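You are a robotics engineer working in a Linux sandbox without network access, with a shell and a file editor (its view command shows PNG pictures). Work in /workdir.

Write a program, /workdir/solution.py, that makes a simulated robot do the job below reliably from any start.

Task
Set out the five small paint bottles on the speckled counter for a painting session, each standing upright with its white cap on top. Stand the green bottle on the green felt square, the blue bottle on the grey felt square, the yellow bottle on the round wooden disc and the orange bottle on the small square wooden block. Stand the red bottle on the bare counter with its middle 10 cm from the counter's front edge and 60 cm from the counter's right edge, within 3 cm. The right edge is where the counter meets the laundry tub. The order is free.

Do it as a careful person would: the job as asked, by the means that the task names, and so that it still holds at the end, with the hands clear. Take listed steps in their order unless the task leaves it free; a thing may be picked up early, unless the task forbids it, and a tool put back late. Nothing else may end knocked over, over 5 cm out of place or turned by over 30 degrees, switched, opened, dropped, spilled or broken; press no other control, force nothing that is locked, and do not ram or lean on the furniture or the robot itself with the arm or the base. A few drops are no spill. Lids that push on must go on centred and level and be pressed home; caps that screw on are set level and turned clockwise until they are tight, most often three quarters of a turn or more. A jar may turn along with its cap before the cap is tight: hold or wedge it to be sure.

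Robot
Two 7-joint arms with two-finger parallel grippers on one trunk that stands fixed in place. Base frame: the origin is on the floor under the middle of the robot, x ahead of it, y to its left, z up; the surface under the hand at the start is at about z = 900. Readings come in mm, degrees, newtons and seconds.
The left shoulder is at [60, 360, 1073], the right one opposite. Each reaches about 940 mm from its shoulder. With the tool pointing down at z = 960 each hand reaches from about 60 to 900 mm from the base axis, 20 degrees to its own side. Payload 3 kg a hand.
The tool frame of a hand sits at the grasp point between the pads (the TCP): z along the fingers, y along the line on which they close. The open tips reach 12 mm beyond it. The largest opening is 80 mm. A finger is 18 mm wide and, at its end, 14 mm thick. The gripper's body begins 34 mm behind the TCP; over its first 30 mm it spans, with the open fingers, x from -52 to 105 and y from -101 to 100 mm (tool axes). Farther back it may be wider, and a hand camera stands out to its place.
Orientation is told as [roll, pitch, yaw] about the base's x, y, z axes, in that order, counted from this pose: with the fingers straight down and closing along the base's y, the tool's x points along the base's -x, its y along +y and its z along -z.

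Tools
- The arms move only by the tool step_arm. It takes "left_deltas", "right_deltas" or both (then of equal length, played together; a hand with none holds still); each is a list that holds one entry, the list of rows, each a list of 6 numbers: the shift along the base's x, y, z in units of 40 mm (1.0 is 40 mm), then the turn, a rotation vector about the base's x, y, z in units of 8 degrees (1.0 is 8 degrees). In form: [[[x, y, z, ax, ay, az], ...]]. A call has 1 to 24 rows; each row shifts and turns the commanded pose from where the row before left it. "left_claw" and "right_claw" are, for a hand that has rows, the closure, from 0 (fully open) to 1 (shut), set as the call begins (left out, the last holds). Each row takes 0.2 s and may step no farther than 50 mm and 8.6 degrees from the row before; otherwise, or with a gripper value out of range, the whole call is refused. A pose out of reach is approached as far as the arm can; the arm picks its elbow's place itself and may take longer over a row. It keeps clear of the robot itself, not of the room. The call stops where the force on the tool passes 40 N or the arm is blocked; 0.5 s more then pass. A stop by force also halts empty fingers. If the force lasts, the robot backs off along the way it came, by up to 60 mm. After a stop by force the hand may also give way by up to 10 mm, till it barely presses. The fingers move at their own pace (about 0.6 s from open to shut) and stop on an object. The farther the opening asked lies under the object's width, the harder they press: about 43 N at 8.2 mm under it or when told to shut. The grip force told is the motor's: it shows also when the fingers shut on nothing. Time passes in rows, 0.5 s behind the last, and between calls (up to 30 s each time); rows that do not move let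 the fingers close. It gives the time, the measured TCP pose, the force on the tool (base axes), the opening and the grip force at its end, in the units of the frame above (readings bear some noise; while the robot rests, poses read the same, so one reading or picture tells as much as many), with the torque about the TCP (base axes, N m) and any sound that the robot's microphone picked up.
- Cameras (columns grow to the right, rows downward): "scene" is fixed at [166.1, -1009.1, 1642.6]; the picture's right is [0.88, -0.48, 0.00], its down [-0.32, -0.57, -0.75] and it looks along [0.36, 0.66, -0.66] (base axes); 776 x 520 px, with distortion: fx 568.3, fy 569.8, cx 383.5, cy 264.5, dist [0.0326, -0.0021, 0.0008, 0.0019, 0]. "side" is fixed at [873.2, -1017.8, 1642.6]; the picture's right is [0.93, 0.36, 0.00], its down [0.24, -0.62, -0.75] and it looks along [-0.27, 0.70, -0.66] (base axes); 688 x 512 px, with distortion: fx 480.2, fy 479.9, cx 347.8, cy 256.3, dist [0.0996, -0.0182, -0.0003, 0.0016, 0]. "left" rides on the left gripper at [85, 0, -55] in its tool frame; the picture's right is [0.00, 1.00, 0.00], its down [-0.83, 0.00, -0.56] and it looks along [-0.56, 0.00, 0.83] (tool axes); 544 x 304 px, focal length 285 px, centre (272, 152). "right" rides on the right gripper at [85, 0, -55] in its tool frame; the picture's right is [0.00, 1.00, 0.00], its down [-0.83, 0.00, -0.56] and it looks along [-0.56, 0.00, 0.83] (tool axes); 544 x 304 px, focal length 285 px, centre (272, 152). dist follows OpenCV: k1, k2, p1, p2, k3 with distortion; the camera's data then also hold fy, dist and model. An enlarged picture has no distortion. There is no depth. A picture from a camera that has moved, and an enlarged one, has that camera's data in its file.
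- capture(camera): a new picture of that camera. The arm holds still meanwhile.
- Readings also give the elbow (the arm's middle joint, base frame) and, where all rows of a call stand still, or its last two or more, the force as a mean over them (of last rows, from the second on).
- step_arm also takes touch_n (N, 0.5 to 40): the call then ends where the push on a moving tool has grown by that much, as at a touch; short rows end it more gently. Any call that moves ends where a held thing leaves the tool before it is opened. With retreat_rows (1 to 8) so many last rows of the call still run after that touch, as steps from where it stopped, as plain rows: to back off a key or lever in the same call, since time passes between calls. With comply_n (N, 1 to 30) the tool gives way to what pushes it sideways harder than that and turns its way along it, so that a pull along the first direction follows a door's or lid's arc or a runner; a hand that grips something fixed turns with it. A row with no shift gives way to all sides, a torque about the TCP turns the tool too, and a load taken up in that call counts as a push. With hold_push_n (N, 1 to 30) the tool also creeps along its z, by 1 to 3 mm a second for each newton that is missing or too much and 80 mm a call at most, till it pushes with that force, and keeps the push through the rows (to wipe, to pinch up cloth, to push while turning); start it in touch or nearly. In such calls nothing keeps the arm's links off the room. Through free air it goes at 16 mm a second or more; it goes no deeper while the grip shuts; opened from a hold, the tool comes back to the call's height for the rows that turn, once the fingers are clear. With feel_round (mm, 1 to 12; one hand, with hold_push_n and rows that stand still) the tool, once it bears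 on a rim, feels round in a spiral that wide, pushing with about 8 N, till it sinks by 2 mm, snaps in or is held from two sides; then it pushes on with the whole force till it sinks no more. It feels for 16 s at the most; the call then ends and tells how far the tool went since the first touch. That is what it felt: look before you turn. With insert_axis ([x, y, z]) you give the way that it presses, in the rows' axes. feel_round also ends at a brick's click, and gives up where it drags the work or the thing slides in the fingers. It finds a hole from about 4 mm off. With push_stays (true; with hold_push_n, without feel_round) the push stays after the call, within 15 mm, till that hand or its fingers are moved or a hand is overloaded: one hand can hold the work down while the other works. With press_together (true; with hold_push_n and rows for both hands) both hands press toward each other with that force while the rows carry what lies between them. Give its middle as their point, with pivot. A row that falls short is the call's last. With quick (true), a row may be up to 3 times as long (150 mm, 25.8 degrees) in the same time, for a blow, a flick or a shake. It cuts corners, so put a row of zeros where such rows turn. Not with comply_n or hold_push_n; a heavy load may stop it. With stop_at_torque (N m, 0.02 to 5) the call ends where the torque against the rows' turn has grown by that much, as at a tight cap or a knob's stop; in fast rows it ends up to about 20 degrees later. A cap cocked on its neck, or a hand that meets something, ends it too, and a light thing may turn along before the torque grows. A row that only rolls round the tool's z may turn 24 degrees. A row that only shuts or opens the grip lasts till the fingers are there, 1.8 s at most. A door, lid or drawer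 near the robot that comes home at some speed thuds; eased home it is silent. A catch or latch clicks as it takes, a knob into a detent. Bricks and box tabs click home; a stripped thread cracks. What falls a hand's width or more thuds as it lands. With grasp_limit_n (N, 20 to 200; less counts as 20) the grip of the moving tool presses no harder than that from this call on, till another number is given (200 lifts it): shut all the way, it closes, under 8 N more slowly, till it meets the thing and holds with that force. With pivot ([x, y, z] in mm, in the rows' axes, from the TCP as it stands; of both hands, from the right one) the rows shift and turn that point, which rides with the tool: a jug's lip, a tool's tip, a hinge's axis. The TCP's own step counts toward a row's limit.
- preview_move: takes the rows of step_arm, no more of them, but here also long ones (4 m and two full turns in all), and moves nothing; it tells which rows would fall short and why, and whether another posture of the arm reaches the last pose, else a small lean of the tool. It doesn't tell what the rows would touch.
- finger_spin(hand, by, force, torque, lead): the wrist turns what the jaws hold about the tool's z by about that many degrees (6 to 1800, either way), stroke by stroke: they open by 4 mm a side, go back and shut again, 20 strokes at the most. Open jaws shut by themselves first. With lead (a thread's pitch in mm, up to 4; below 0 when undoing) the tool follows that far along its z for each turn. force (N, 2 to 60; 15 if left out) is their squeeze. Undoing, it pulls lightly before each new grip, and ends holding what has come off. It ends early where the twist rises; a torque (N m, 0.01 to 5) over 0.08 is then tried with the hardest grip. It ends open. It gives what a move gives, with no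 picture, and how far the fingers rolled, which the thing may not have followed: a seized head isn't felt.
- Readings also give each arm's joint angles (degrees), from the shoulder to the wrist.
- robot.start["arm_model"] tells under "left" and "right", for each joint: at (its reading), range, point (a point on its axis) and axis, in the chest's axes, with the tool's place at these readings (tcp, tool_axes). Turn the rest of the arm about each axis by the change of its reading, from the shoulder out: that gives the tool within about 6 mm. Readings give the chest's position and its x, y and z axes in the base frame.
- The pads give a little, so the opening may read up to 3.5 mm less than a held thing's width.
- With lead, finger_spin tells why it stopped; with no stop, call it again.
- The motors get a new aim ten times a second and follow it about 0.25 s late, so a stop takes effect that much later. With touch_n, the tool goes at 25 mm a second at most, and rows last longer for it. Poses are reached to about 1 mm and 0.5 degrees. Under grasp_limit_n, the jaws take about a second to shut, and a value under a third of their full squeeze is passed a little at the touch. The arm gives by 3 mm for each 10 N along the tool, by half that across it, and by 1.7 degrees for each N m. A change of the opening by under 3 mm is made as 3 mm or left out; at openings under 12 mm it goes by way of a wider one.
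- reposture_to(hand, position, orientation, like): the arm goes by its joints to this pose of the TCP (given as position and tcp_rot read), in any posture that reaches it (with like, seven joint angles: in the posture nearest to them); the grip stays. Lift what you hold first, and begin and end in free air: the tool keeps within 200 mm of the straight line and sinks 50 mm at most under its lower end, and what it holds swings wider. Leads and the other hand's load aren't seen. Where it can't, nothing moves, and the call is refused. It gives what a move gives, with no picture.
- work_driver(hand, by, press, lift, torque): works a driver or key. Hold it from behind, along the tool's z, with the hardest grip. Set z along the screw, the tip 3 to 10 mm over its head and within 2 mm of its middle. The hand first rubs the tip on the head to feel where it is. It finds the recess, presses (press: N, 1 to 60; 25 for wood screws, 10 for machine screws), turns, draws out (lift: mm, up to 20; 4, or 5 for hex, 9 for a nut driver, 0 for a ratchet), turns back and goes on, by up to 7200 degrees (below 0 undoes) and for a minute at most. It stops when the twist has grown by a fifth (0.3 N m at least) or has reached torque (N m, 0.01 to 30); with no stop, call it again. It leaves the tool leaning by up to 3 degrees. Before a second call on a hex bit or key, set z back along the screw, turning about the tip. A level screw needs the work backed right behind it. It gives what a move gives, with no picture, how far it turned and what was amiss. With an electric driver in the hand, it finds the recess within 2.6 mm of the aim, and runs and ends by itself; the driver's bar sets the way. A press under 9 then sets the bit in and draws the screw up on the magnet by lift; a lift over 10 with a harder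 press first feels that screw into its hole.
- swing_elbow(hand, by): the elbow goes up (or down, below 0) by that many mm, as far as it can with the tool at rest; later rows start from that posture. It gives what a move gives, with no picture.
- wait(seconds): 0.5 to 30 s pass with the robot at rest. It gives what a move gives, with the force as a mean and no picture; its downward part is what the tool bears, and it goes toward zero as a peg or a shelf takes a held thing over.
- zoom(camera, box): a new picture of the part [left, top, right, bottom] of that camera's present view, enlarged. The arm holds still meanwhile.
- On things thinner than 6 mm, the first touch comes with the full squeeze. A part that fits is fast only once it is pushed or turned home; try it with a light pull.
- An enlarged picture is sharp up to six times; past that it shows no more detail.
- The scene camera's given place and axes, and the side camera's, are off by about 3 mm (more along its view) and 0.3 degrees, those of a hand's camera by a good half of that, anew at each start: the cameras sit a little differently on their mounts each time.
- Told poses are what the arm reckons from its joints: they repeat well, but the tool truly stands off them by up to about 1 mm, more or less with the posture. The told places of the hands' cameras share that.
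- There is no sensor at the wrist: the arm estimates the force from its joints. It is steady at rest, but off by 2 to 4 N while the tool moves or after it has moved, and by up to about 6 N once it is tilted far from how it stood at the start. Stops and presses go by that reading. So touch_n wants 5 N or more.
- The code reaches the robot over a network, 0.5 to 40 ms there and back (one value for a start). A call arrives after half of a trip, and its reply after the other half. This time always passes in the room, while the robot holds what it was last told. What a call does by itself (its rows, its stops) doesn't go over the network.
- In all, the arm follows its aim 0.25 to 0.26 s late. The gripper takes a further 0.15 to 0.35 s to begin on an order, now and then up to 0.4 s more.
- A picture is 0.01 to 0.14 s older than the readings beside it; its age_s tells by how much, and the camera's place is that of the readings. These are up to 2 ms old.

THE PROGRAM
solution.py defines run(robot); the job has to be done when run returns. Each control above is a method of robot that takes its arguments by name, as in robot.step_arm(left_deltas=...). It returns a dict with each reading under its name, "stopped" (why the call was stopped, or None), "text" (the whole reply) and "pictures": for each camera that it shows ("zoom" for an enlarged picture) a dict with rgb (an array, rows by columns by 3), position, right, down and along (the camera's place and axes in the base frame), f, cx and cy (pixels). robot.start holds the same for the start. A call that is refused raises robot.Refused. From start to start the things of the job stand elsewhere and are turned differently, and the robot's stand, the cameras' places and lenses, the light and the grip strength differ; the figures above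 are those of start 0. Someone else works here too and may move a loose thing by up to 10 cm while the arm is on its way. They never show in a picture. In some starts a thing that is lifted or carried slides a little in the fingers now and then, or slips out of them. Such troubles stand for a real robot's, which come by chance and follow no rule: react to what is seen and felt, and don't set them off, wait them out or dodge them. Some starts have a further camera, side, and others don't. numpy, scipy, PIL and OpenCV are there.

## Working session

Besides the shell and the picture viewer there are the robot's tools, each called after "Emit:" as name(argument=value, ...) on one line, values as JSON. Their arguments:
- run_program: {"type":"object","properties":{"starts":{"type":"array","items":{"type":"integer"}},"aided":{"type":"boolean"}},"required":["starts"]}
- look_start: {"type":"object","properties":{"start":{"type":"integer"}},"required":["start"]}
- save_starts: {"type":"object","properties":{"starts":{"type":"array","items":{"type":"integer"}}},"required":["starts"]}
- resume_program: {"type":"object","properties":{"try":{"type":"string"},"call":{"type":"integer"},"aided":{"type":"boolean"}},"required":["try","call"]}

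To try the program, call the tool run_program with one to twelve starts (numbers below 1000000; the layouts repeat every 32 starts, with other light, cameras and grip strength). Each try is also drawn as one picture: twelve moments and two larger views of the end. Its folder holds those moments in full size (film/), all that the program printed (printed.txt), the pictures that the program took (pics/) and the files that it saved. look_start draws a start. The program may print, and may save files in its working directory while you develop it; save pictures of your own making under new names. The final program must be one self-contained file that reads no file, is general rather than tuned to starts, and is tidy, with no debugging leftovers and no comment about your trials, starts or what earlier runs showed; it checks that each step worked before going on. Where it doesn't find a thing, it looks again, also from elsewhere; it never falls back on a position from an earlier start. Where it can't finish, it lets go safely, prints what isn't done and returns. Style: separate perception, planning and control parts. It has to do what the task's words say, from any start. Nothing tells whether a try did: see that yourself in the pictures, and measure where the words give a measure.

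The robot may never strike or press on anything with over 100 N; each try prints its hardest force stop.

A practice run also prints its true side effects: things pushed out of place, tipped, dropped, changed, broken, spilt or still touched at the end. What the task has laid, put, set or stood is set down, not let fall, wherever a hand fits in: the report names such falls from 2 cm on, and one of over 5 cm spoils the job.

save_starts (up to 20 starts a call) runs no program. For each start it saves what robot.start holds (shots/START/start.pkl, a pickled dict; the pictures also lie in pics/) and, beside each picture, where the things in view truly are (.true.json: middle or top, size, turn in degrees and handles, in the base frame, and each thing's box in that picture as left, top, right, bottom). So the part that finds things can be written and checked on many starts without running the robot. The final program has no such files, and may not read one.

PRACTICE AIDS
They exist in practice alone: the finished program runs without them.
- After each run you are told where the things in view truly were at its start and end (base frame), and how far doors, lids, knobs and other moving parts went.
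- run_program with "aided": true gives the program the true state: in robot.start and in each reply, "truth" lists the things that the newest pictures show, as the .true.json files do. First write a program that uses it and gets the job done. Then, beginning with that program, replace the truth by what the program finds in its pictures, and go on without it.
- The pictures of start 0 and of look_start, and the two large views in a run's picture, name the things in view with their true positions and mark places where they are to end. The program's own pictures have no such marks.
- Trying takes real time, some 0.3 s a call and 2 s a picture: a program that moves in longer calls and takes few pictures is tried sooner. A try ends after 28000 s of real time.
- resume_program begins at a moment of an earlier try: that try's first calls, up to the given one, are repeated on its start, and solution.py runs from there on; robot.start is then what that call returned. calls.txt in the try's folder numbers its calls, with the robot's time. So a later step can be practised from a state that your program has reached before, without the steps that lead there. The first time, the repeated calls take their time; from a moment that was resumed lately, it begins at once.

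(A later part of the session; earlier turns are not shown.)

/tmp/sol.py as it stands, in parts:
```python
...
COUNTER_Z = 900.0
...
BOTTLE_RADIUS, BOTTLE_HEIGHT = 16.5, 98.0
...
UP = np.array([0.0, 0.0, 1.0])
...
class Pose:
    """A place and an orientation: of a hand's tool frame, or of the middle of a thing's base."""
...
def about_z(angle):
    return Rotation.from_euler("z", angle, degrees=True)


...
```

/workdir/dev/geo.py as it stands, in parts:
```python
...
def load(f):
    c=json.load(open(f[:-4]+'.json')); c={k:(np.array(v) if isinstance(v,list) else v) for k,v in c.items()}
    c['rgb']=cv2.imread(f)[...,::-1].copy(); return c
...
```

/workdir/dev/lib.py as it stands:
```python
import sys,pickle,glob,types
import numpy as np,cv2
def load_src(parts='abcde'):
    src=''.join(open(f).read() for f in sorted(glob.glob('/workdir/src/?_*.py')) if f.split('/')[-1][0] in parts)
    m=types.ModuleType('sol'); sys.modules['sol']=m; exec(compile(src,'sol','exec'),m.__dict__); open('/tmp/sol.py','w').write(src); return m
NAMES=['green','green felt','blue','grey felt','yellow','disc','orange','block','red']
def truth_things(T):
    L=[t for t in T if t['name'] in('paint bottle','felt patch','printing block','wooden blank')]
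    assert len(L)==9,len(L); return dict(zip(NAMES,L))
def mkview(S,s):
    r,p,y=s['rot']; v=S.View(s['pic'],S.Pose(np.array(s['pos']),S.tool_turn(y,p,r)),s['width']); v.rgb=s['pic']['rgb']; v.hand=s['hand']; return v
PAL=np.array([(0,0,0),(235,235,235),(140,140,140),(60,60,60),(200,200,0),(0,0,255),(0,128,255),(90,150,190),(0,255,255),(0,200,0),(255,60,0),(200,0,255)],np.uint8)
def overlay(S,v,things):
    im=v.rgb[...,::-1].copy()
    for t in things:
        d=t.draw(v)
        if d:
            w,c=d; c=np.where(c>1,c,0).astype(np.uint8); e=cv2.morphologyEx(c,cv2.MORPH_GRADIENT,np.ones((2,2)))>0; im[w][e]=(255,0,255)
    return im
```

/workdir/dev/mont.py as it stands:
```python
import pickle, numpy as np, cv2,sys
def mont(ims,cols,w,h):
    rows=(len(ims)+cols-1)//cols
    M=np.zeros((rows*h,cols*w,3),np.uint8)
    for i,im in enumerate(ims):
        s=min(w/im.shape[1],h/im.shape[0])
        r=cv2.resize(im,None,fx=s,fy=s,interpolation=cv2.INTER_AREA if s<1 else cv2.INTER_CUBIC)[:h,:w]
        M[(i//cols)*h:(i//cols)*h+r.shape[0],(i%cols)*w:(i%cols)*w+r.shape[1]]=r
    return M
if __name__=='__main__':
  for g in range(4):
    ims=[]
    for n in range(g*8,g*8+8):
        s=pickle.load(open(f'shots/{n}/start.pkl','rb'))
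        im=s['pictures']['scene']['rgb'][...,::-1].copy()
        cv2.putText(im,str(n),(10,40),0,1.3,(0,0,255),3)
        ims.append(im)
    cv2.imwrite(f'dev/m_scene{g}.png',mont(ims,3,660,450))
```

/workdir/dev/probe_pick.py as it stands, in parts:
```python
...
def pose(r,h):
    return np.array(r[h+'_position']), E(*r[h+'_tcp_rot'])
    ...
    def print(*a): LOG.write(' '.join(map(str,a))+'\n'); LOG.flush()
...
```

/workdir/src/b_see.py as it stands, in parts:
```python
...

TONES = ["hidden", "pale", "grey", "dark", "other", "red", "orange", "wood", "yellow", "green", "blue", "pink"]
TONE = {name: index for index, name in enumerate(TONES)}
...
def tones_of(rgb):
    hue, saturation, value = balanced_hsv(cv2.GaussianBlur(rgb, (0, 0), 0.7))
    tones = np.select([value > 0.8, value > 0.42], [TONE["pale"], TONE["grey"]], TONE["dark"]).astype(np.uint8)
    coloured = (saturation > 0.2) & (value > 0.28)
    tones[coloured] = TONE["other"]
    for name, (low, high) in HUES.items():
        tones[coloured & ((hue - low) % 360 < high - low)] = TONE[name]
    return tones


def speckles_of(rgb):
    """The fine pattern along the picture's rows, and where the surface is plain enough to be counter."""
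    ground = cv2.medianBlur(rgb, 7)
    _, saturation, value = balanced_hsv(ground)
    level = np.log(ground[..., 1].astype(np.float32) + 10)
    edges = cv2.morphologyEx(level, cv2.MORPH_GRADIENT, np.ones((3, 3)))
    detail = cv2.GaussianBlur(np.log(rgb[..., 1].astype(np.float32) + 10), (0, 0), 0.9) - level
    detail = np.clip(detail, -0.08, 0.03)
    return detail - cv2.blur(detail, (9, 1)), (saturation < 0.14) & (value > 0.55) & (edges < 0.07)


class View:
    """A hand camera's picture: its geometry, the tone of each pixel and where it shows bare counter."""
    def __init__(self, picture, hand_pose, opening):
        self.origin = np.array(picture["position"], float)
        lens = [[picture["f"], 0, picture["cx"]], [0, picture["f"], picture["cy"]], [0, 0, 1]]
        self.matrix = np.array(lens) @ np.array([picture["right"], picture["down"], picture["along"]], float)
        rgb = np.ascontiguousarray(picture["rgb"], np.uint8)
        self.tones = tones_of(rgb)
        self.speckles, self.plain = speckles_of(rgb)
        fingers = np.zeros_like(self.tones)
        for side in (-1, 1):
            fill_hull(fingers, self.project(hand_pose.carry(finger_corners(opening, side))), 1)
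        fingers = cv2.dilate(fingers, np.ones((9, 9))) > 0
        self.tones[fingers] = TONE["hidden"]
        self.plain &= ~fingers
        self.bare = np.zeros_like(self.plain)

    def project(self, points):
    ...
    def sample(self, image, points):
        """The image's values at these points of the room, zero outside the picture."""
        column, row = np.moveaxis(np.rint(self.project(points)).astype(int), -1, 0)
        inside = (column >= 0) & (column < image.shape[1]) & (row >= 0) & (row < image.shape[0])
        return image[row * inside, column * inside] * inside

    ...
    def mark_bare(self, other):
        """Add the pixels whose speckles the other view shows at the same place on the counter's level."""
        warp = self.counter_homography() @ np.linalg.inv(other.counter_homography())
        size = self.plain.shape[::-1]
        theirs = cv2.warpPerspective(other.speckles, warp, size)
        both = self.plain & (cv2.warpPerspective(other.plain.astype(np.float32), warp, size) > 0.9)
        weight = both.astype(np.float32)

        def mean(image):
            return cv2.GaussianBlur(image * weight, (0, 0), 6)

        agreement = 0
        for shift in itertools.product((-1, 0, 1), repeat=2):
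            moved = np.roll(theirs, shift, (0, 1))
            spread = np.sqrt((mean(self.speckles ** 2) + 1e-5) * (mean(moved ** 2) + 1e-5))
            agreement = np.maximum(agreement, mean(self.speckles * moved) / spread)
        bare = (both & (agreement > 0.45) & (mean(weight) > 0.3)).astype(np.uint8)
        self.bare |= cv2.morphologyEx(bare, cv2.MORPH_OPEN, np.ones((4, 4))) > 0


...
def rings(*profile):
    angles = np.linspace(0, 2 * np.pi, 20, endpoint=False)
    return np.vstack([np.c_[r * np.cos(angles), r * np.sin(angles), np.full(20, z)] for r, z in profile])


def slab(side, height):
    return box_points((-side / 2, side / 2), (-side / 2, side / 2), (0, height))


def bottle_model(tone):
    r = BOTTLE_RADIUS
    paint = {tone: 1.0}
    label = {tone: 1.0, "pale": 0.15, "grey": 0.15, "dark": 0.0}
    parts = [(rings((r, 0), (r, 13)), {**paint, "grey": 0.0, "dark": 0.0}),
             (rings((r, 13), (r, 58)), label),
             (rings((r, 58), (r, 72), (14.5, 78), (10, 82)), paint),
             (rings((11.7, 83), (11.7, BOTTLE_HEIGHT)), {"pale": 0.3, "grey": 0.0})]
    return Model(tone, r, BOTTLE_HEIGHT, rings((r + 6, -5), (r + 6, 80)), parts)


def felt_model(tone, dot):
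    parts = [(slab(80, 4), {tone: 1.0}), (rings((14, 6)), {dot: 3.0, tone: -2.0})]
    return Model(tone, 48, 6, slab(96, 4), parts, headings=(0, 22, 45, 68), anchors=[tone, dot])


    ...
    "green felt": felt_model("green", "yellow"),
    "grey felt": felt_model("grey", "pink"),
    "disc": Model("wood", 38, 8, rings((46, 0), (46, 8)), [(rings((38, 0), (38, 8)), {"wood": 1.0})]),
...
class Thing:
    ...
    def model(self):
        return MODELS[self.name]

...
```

View /workdir/dev/s.png

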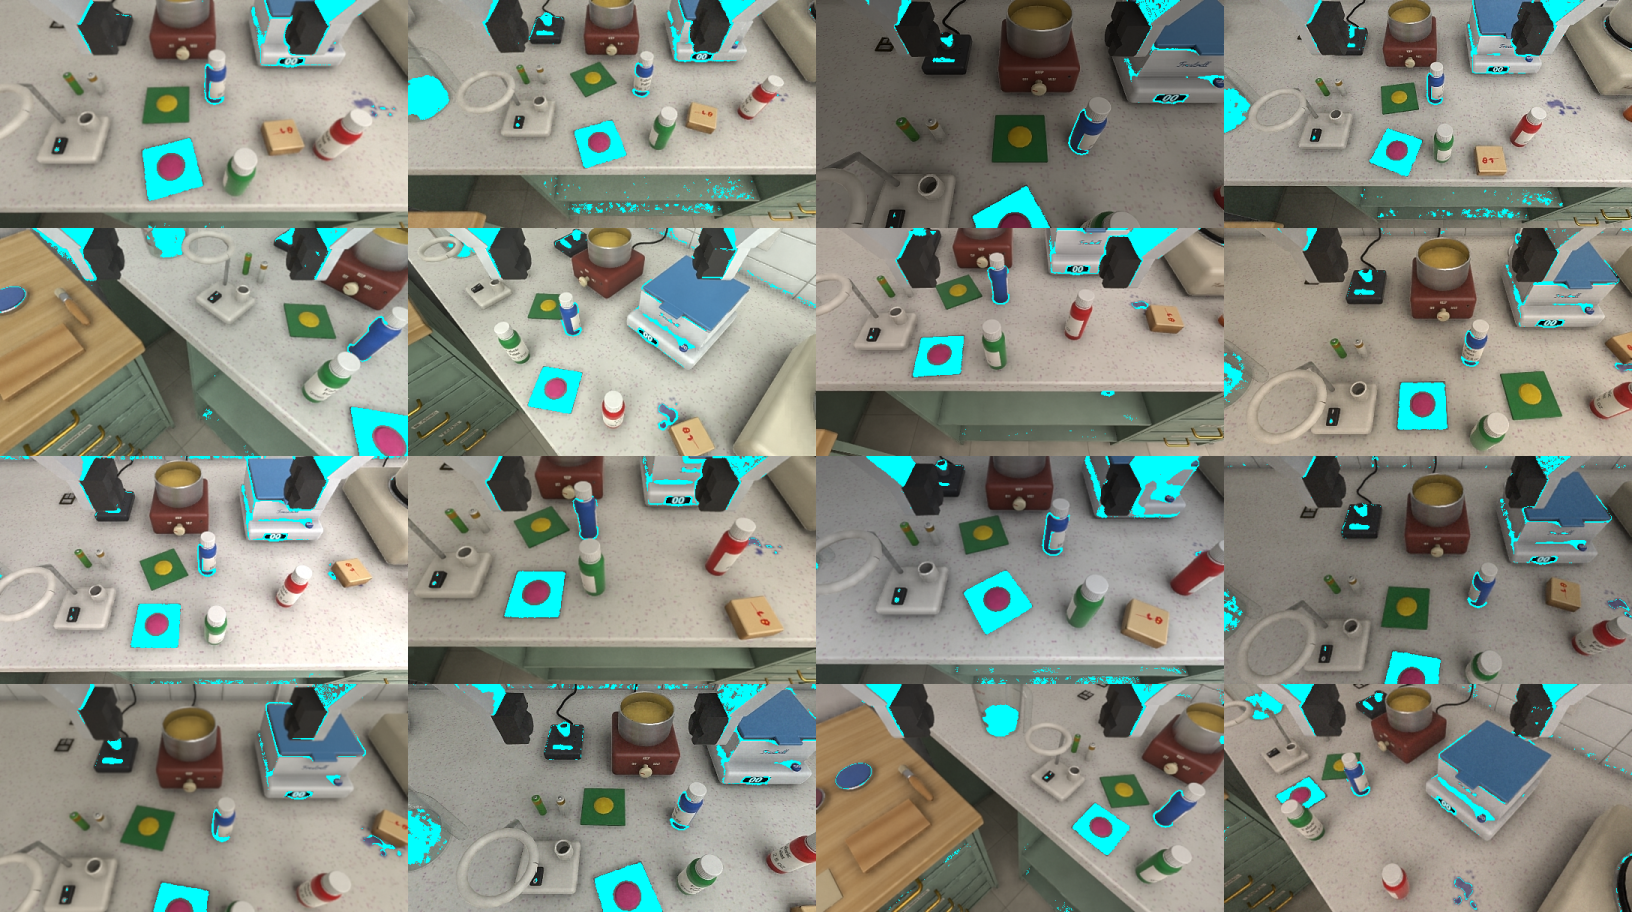

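```bash
cd /workdir; python - <<'E'
import re
s=open('src/b_see.py').read()
s=s.replace('''TONES = ["hidden", "pale", "grey", "dark", "other", "red", "orange", "wood", "yellow", "green", "blue", "pink"]''','''TONES = ["hidden", "pale", "shade", "dark", "other", "red", "orange", "wood", "yellow", "green", "blue", "pink", "slate"]''')
s=s.replace('''    tones = np.select([value > 0.8, value > 0.42], [TONE["pale"], TONE["grey"]], TONE["dark"]).astype(np.uint8)
''','''    bluish = cv2.GaussianBlur(saturation * np.cos(np.radians(hue - 222)), (0, 0), 1.3) > 0.035
    tones = np.select([value < 0.38, bluish & (value < 0.88), value < 0.8],
                      [TONE["dark"], TONE["slate"], TONE["shade"]], TONE["pale"]).astype(np.uint8)
''')
s=s.replace('''    paint = {tone: 1.0}
    label = {tone: 1.0, "pale": 0.15, "grey": 0.15, "dark": 0.0}
    parts = [(rings((r, 0), (r, 13)), {**paint, "grey": 0.0, "dark": 0.0}),
             (rings((r, 13), (r, 58)), label),
             (rings((r, 58), (r, 72), (14.5, 78), (10, 82)), paint),
             (rings((11.7, 83), (11.7, BOTTLE_HEIGHT)), {"pale": 0.3, "grey": 0.0})]
''','''    dim = {"shade": 0.0, "slate": 0.0, "dark": 0.0}
    parts = [(rings((r - 1.5, 0), (r, 2), (r, 12)), {tone: 1.0, **dim}),
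             (rings((r, 12), (r, 59)), {tone: 1.0, **dim, "pale": 0.1, "shade": 0.1}),
             (rings((r, 59), (r, 72), (14.5, 78), (10, 82)), {tone: 1.0}),
             (rings((11.7, 83), (11.7, BOTTLE_HEIGHT)), {"pale": 0.3, "shade": 0.1, "slate": 0.1})]
''')
s=s.replace('''(slab(80, 4), {tone: 1.0}), (rings((14, 6)), {dot: 3.0, tone: -2.0})]''','''(slab(80, 3), {tone: 1.0, "shade": 0.0, "dark": 0.0}), (rings((17, 5)), {dot: 2.0, tone: -2.0})]''')
s=s.replace('felt_model("grey", "pink")','felt_model("slate", "pink")').replace('slab(96, 4)','slab(96, 3)')
s=s.replace('''        self.bare = np.zeros_like(self.plain)
''','''        self.open = ~fingers
        self.compared = np.zeros_like(self.plain)
        self.bare = np.zeros_like(self.plain)
''')
s=s.replace('''        weight = both.astype(np.float32)
''','''        self.compared |= self.open & (cv2.warpPerspective(other.open.astype(np.float32), warp, size) > 0.9)
        weight = both.astype(np.float32)
''')
open('src/b_see.py','w').write(s)
E
cat > src/c_room.py <<'E'
# --------------------------------------------------------------------------------------------
# Perception: the counter and what else stands on it
# --------------------------------------------------------------------------------------------

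@dataclass
class Counter:
    """The counter's frame: a point of the front edge (the right corner, once found) and the bearing of u."""
    origin: np.ndarray
    heading: float

    @property
    def axes(self):
        return about_z(self.heading).as_matrix()[:2, :2]

    def coords(self, points):
        return (np.asarray(points)[..., :2] - self.origin) @ self.axes

    def point(self, coords, z=COUNTER_Z):
        flat = np.asarray(coords, float) @ self.axes.T + self.origin
        return np.concatenate([flat, np.full(flat.shape[:-1] + (1,), z)], axis=-1)


def grid_of(first, second):
    return np.stack(np.meshgrid(first, second, indexing="ij"), axis=-1)


def any_view(views, layer, points):
    return np.any([view.sample(getattr(view, layer), points) for view in views], axis=0)


def bare_points(views):
    """Points, about 4 mm apart, of the large stretches of bare counter that the views show."""
    points = Counter(np.zeros(2), 0).point(grid_of(np.arange(-700, 1300, 4.0), np.arange(-1400, 1400, 4.0)))
    bare = any_view(views, "bare", points)
    labels, _ = ndimage.label(ndimage.binary_dilation(bare, iterations=2))
    return points[bare & (np.bincount(labels[bare], minlength=labels.max() + 1)[labels] > 400)]


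def find_front_edge(views):
    """The longest line that faces the robot with bare counter behind it and, in sight, none before it."""
    points = bare_points(views)
    if len(points) < 600:
        return None

    def rate(heading):
        inward = about_z(heading).apply([1.0, 0, 0])
        depths = points @ inward
        edge = np.percentile(depths, 0.15)
        rim = points[depths < edge + 16]
        return any_view(views, "compared", rim - 25 * inward).sum() * (edge > 100), heading, edge

    _, heading, _ = max(rate(angle) for angle in np.arange(-90, 90, 1.0))
    support, heading, edge = max(rate(angle) for angle in heading + np.arange(-1, 1, 0.1))
    return Counter(about_z(heading).apply([edge - 1.5, 0, 0])[:2], heading) if support > 90 else None


def find_corner(views, counter):
    """The counter's frame moved to its right corner, if a view from over there shows the counter end."""
    u, v = counter.coords(bare_points(views)).T
    end = np.sort(v[u < 250])[25] - 2
    beyond = counter.point(grid_of(np.arange(10, 200, 10), end - np.arange(20, 120, 10)))
    overhead = min(counter.coords(view.origin)[1] for view in views) < end + 90
    if overhead and any_view(views, "compared", beyond).mean() > 0.4:
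        return Counter(counter.point([0, end])[:2], counter.heading)
    return None


class Clutter:
    """Everything on the counter that is not part of the job, as a field of signed distances.

    Whatever no pair of views shows as bare counter is taken to be occupied.  A free-standing thing
    is as high as the lines of sight past it allow.  What hides its own back, as appliances do,
    is taken to start at knee height for a bottle and to rise from there.
    """
    CELL = 5.0
    LOW, HIGH = np.array([-200.0, -200.0, COUNTER_Z]), np.array([500.0, 1900.0, COUNTER_Z + 280])
    TALLEST = 200.0

    def __init__(self, views, counter, things):
        self.counter = counter
        us, vs, zs = (np.arange(low, high, self.CELL) for low, high in zip(self.LOW, self.HIGH))
        self.cells = grid_of(us, vs)
        self.heights = self._heights(views, counter.point(self.cells), things)
        solid = zs - COUNTER_Z < self.heights[..., None]
        self.field = (ndimage.distance_transform_edt(~solid) - ndimage.distance_transform_edt(solid)) * self.CELL
        self.field -= np.sign(self.field) * self.CELL / 2

    def _heights(self, views, ground, things):
        taken = ~any_view(views, "bare", ground) & (self.cells > 10).all(axis=-1)
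        for thing in things:
            for along in np.linspace(0, thing.model.height, 5):
                centre = thing.pose.point + thing.pose.axis * along
                taken &= np.linalg.norm((ground - centre)[..., :2], axis=-1) > thing.model.radius + 16
        taken = ndimage.binary_opening(ndimage.binary_closing(taken, np.ones((3, 3))), np.ones((3, 3)))

        bulk, _ = ndimage.label(ndimage.distance_transform_edt(taken) > 4)
        behind = np.isin(bulk, np.setdiff1d(bulk[-8:], 0))
        behind = taken & (ndimage.distance_transform_edt(~behind) <= 6)
        heights = behind * (80 + 0.6 * self.CELL * ndimage.distance_transform_edt(behind))

        labels, count = ndimage.label(taken & ~behind)
        for label in range(1, count + 1):
            columns, height = ground[labels == label], 10.0
            while len(columns) > 2 and height < self.TALLEST:
                height += 10
                columns = columns[~any_view(views, "bare", columns + height * UP)]
            heights[labels == label] = height
        return np.minimum(heights, self.TALLEST)

    def distance(self, points):
        coords = np.concatenate([self.counter.coords(points), points[..., 2:]], axis=-1)
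        index = np.moveaxis((coords - self.LOW) / self.CELL, -1, 0)
        return ndimage.map_coordinates(self.field, index, order=1, mode="nearest")


E
cat > dev/t_room.py <<'E'
import sys,time; sys.path.insert(0,'/workdir/dev')
from lib import *
from mont import mont
S=load_src('abc')
np.set_printoptions(precision=1,suppress=True,linewidth=200)
ims=[]
for f in sorted(glob.glob('/workdir/runs/007*/data.pkl'))[int(sys.argv[1]):int(sys.argv[2])]:
    d=pickle.load(open(f,'rb')); th=truth_things(d['truth']); t0=time.time()
    V=[mkview(S,s) for s in d['shots'] if s['tag']=='survey']
    for i,a in enumerate(V):
        for b in V[max(0,i-2):i]:
            if a.hand==b.hand: a.mark_bare(b); b.mark_bare(a)
    t1=time.time()
    T=S.Counter(d['o'],d['A']); C=S.find_front_edge(V); t2=time.time()
    early=[S.find_corner(V[:k],C) is not None for k in range(7,len(V)+1)]
    C=S.find_corner(V,C); t3=time.time()
    K=[S.Thing(n,S.Pose(np.r_[t['centre'][:2],900],S.about_z(0))) for n,t in th.items()]
    cl=S.Clutter(V,C,K); t4=time.time()
    print(f[14:26],'head err %.2f'%(C.heading-d['A']),'corner',T.coords(C.origin),'red',T.coords(C.point([100,600])),early,np.diff([t0,t1,t2,t3,t4]))
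    H=cl.heights[30:130,30:330][::-1,::-1]
    ims.append(cv2.applyColorMap(np.uint8(H/200*255),cv2.COLORMAP_TURBO))
cv2.imwrite('/workdir/dev/s.png',mont(ims,2,750,255))
E
python dev/t_room.py 0 10
```

```text
007_start33/ head err -3.30 corner [-75.6  -9.1] red [ 58.8 584.2] [False, False, False, False, True] [2.1 0.3 0.8 0.8]
007_start34/ head err -5.10 corner [-114.6   -2.5] red [ 38.3 586.2] [False, False, False, False, True] [2.1 0.2 0.7 0.9]
007_start36/ head err -2.60 corner [-58.8  -8.7] red [ 68.3 586.1] [False, False, False, False, True] [2.4 0.2 0.7 0.7]
007_start38/ head err -4.90 corner [-115.7   -6.5] red [ 35.2 582.8] [False, False, False, False, True] [2.4 0.2 0.7 0.8]
007_start43/ head err -5.00 corner [-112.    22.2] red [ 39.9 611.2] [False, False, False, False, True] [2.1 0.2 0.7 0.8]
007_start46/ head err -4.10 corner [-91.   -6.7] red [ 51.7 584.6] [False, False, False, False, True] [2.4 0.2 0.7 0.7]
007_start49/ head err -4.70 corner [-105.7   -1.9] red [ 43.1 587.8] [False, False, False, False, True] [2.1 0.2 0.8 0.8]
007_start54/ head err -3.80 corner [-83.5  -1.4] red [ 56.  590.7] [False, False, False, False, True] [2.4 0.2 0.8 0.9]
007_start55/ head err -1.60 corner [-37.8 -11.5] red [ 78.9 585.5] [False, False, False, False, True] [2.3 0.2 0.8 0.8]
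007_start59/ head err -1.90 corner [-42.9  11.7] red [ 77. 608.] [False, False, False, False, True] [2.2 0.2 0.8 0.8]
```

View /workdir/dev/s.png

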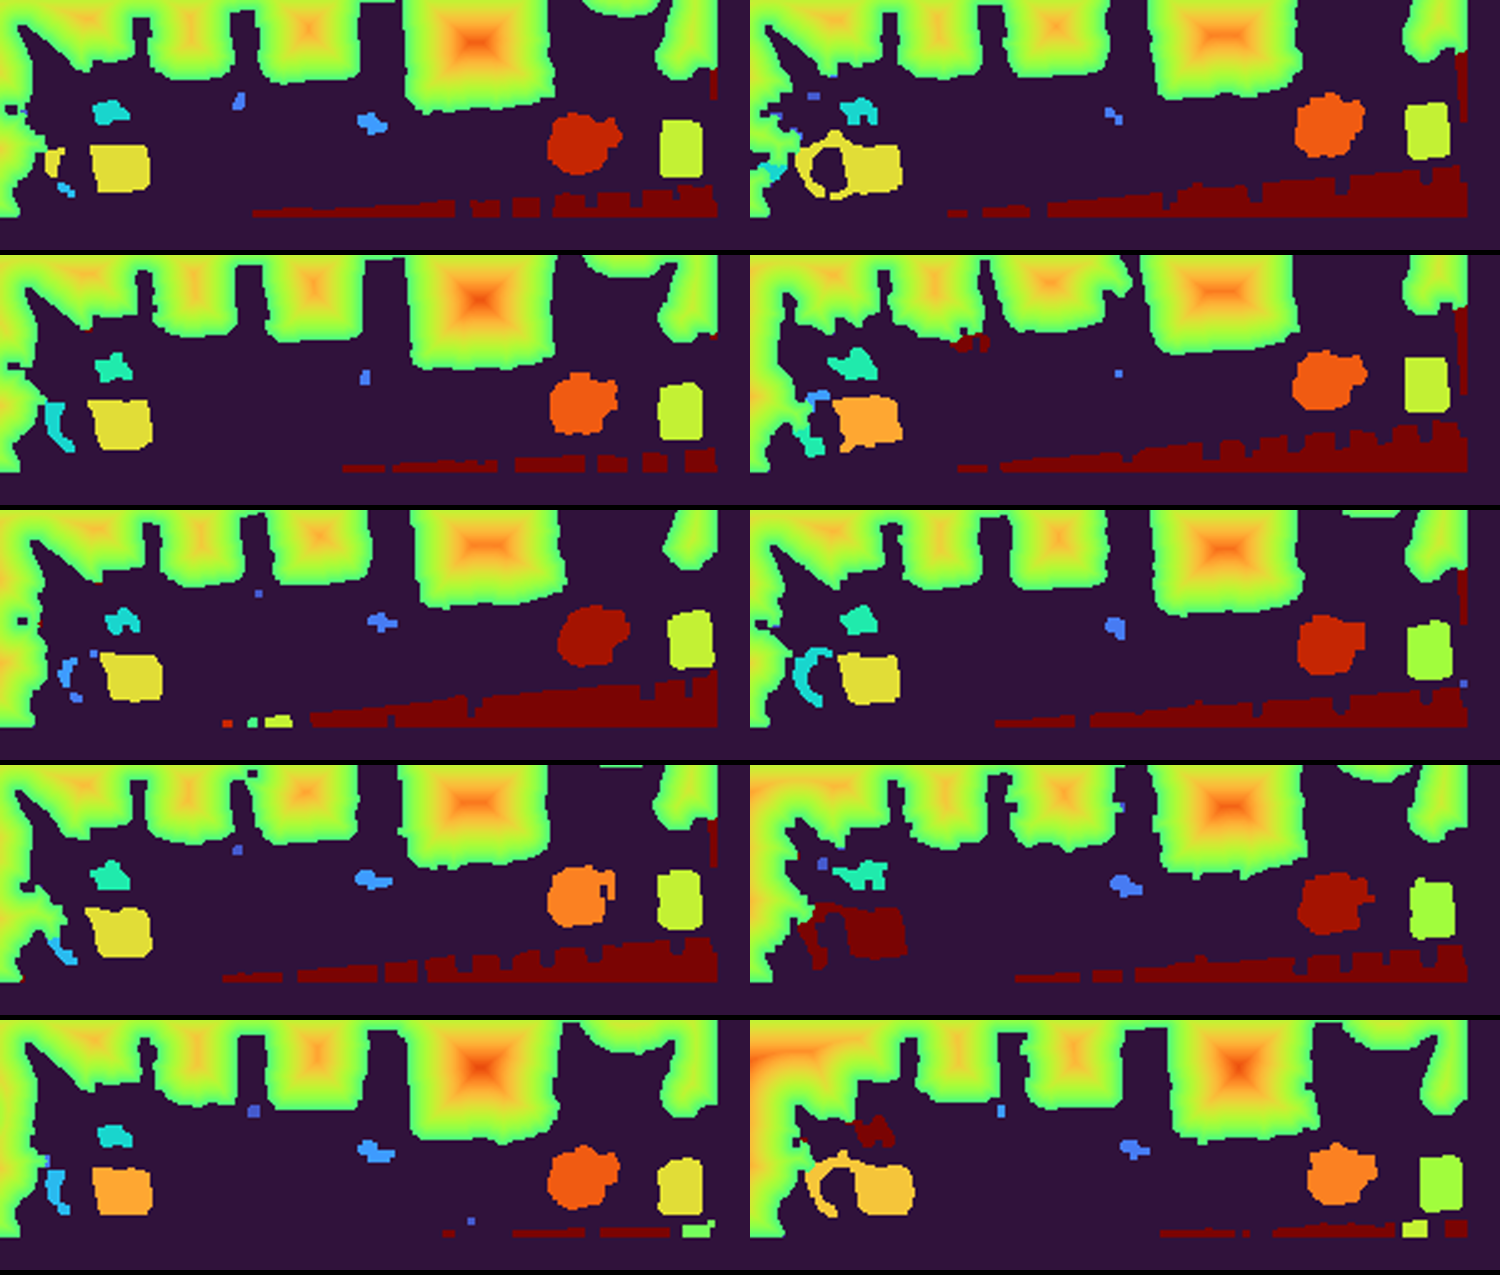

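```bash
cd /workdir; cat > dev/t_bare.py <<'E'
import sys,time; sys.path.insert(0,'/workdir/dev')
from lib import *
from mont import mont
S=load_src('abc')
d=pickle.load(open(f'/workdir/runs/007_start{sys.argv[1]}/data.pkl','rb'))
V=[mkview(S,s) for s in d['shots'] if s['tag']=='survey']
for i,a in enumerate(V):
    for b in V[max(0,i-2):i]:
        if a.hand==b.hand: a.mark_bare(b); b.mark_bare(a)
ims=[]
for v in V[1:10]:
    im=v.rgb[...,::-1].copy(); im[v.bare]=im[v.bare]*[1,1,.6]; ims.append(im[::-1,::-1])
cv2.imwrite('/workdir/dev/s.png',mont(ims,3,544,304))
E
python dev/t_bare.py 38
```

```text
(no output)
```

View /workdir/dev/s.png

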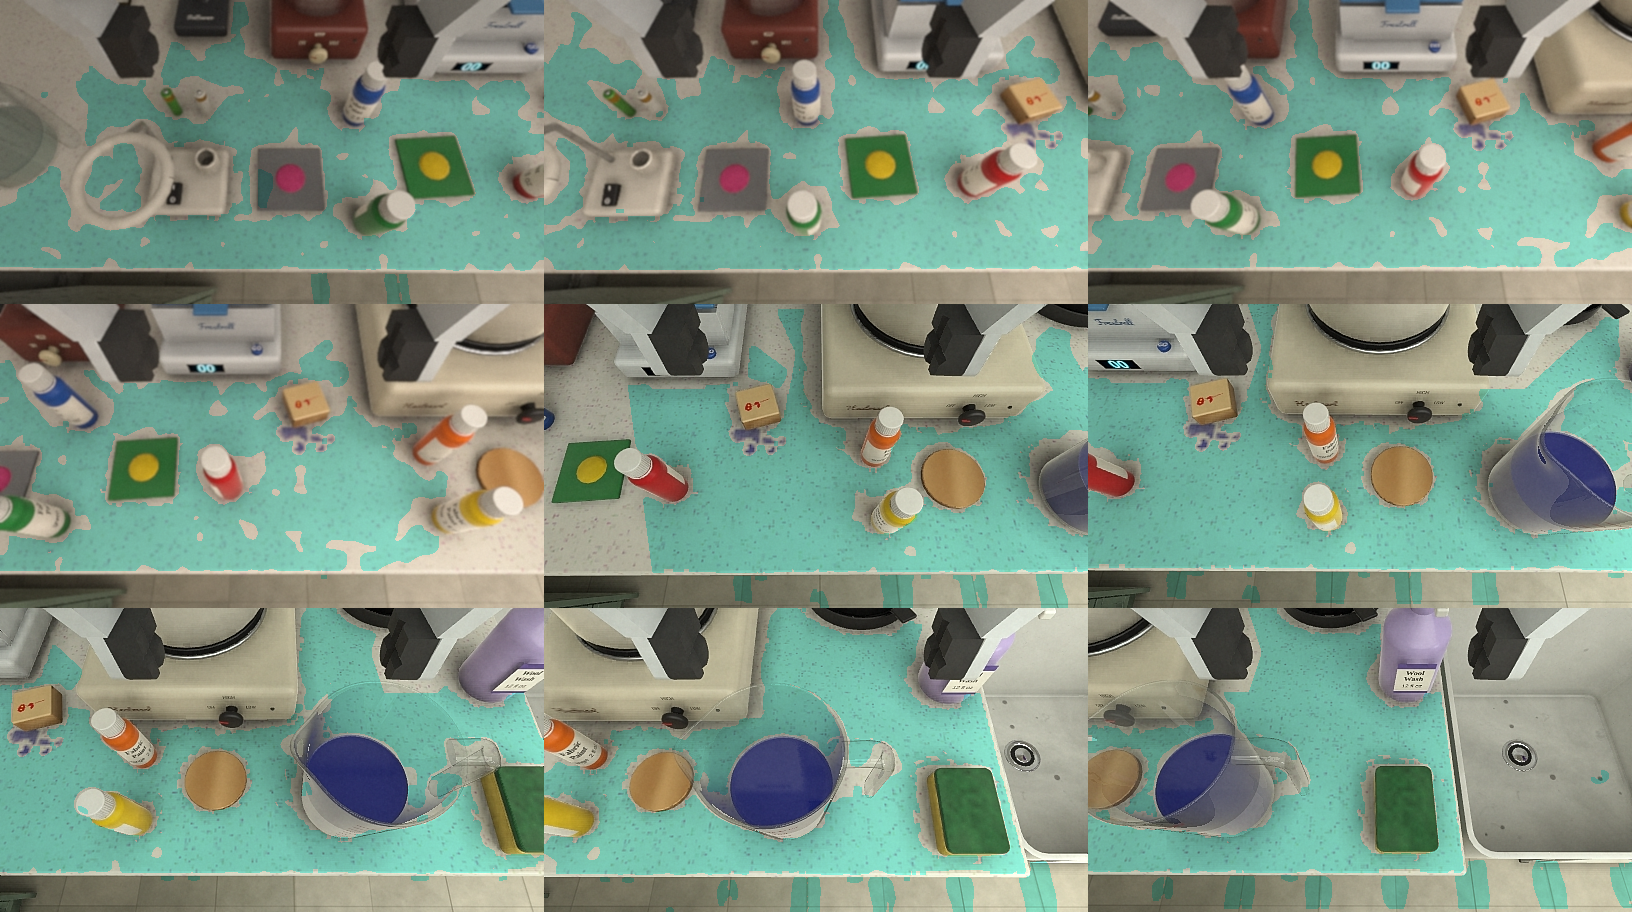

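```bash
cd /workdir; python - <<'E'
s=open('src/b_see.py').read()
s=s.replace('''    """The fine pattern along the picture's rows, and where the surface is plain enough to be counter."""''','''    """The picture's fine spots without its lines, and where the surface is plain enough to be counter."""''')
s=s.replace('''    detail = np.clip(detail, -0.08, 0.03)
    return detail - cv2.blur(detail, (9, 1)), (saturation < 0.14) & (value > 0.55) & (edges < 0.07)
''','''    detail = np.clip(detail, -0.08, 0.03)
    for line in ((11, 1), (1, 9)):
        detail = detail - cv2.blur(detail, line)
    return detail, (saturation < 0.1) & (value > 0.55) & (edges < 0.07)
''')
s=s.replace("+ 1e-5) * (mean(moved ** 2) + 1e-5))","+ 2e-6) * (mean(moved ** 2) + 2e-6))").replace("(0, 0), 6)","(0, 0), 7)").replace("agreement > 0.45","agreement > 0.4")
open('src/b_see.py','w').write(s)
s=open('src/c_room.py').read()
a=s.index('def find_front_edge'); b=s.index('class Clutter')
s=s[:a]+'''def best_step(views, points, inward, width):
    """The line across this direction with most bare counter behind it and, in sight, least before it."""
    depths = points @ inward
    bins = np.arange(depths.min() - width - 1, depths.max() + width + 1)
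    witnessed = any_view(views, "compared", points - width * inward)
    behind, before = (np.cumsum(np.histogram(depths, bins, weights=weight * 1.0)[0])
                      for weight in (witnessed, np.ones(len(points))))
    contrast = (behind[2 * width:] - behind[width:-width]) - (before[width:-width] - before[:-2 * width])
    return contrast.max(), bins[contrast.argmax() + width + 1]


def find_front_edge(views):
    """The counter's frame on the longest edge that faces the robot, or None."""
    points = bare_points(views)
    if len(points) < 600:
        return None

    def rate(heading):
        contrast, edge = best_step(views, points, about_z(heading).apply([1.0, 0, 0]), 20)
        return contrast * (edge > 100), heading, edge

    _, heading, _ = max(rate(angle) for angle in np.arange(-88, 90, 2.0))
    contrast, heading, edge = max(rate(angle) for angle in heading + np.arange(-2, 2, 0.1))
    return Counter(about_z(heading).apply([edge - 1.5, 0, 0])[:2], heading) if contrast > 120 else None


def find_corner(views, counter):
    """The counter's frame moved to its right corner, if a view from over there shows the counter end."""
    u, v = counter.coords(bare_points(views)).T
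    end = np.sort(v[(u > 0) & (u < 250)])[25] - 3
    beyond = counter.point(grid_of(np.arange(10, 200, 10), end - np.arange(20, 120, 10)))
    overhead = min(counter.coords(view.origin)[1] for view in views) < end + 130
    if overhead and any_view(views, "compared", beyond).mean() > 0.4:
        return Counter(counter.point([0, end])[:2], counter.heading)
    return None


'''+s[b:]
s=s.replace("heights = behind * (80 + 0.6 * self.CELL * ndimage.distance_transform_edt(behind))","heights = behind * (80 + 0.7 * self.CELL * ndimage.distance_transform_edt(behind))")
s=s.replace("is taken to start at knee height for a bottle and to rise from there.","is taken to be low at its rim and to rise inwards.")
open('src/c_room.py','w').write(s)
E
python dev/t_room.py 0 10; cp dev/s.png dev/s1.png; python dev/t_bare.py 38
```

```text
007_start33/ head err -0.20 corner [-2.2  1.2] red [ 99.9 600.9] [False, False, False, True, True] [2.5 1.2 0.7 0.7]
007_start34/ head err 0.10 corner [1.8 2.7] red [100.8 602.9] [False, False, False, True, True] [2.3 1.2 0.7 0.7]
007_start36/ head err 0.00 corner [-3.2  1.8] red [ 96.8 601.8] [False, False, False, True, True] [2.6 1.3 0.7 0.8]
007_start38/ head err 0.30 corner [1.5 0.1] red [ 98.3 600.7] [False, False, False, True, True] [2.4 1.2 0.7 0.8]
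007_start43/ head err 0.30 corner [4.4 2.3] red [101.2 602.8] [False, False, False, True, True] [2.4 1.3 0.7 0.8]
007_start46/ head err 0.10 corner [2.5 1.5] red [101.5 601.7] [False, False, False, True, True] [2.7 1.3 0.7 0.8]
007_start49/ head err 0.10 corner [1.7 2.6] red [100.7 602.8] [False, False, False, True, True] [2.4 1.2 0.7 0.7]
007_start54/ head err 0.00 corner [5.2 1.8] red [105.2 601.8] [False, False, False, True, True] [2.7 1.2 0.7 0.6]
007_start55/ head err 0.10 corner [-1.3  2.8] red [ 97.6 602.9] [False, False, False, True, True] [2.3 1.2 0.7 0.6]
007_start59/ head err 0.10 corner [1.8 6.6] red [100.8 606.8] [False, False, False, True, True] [2.3 1.2 0.7 0.7]
```

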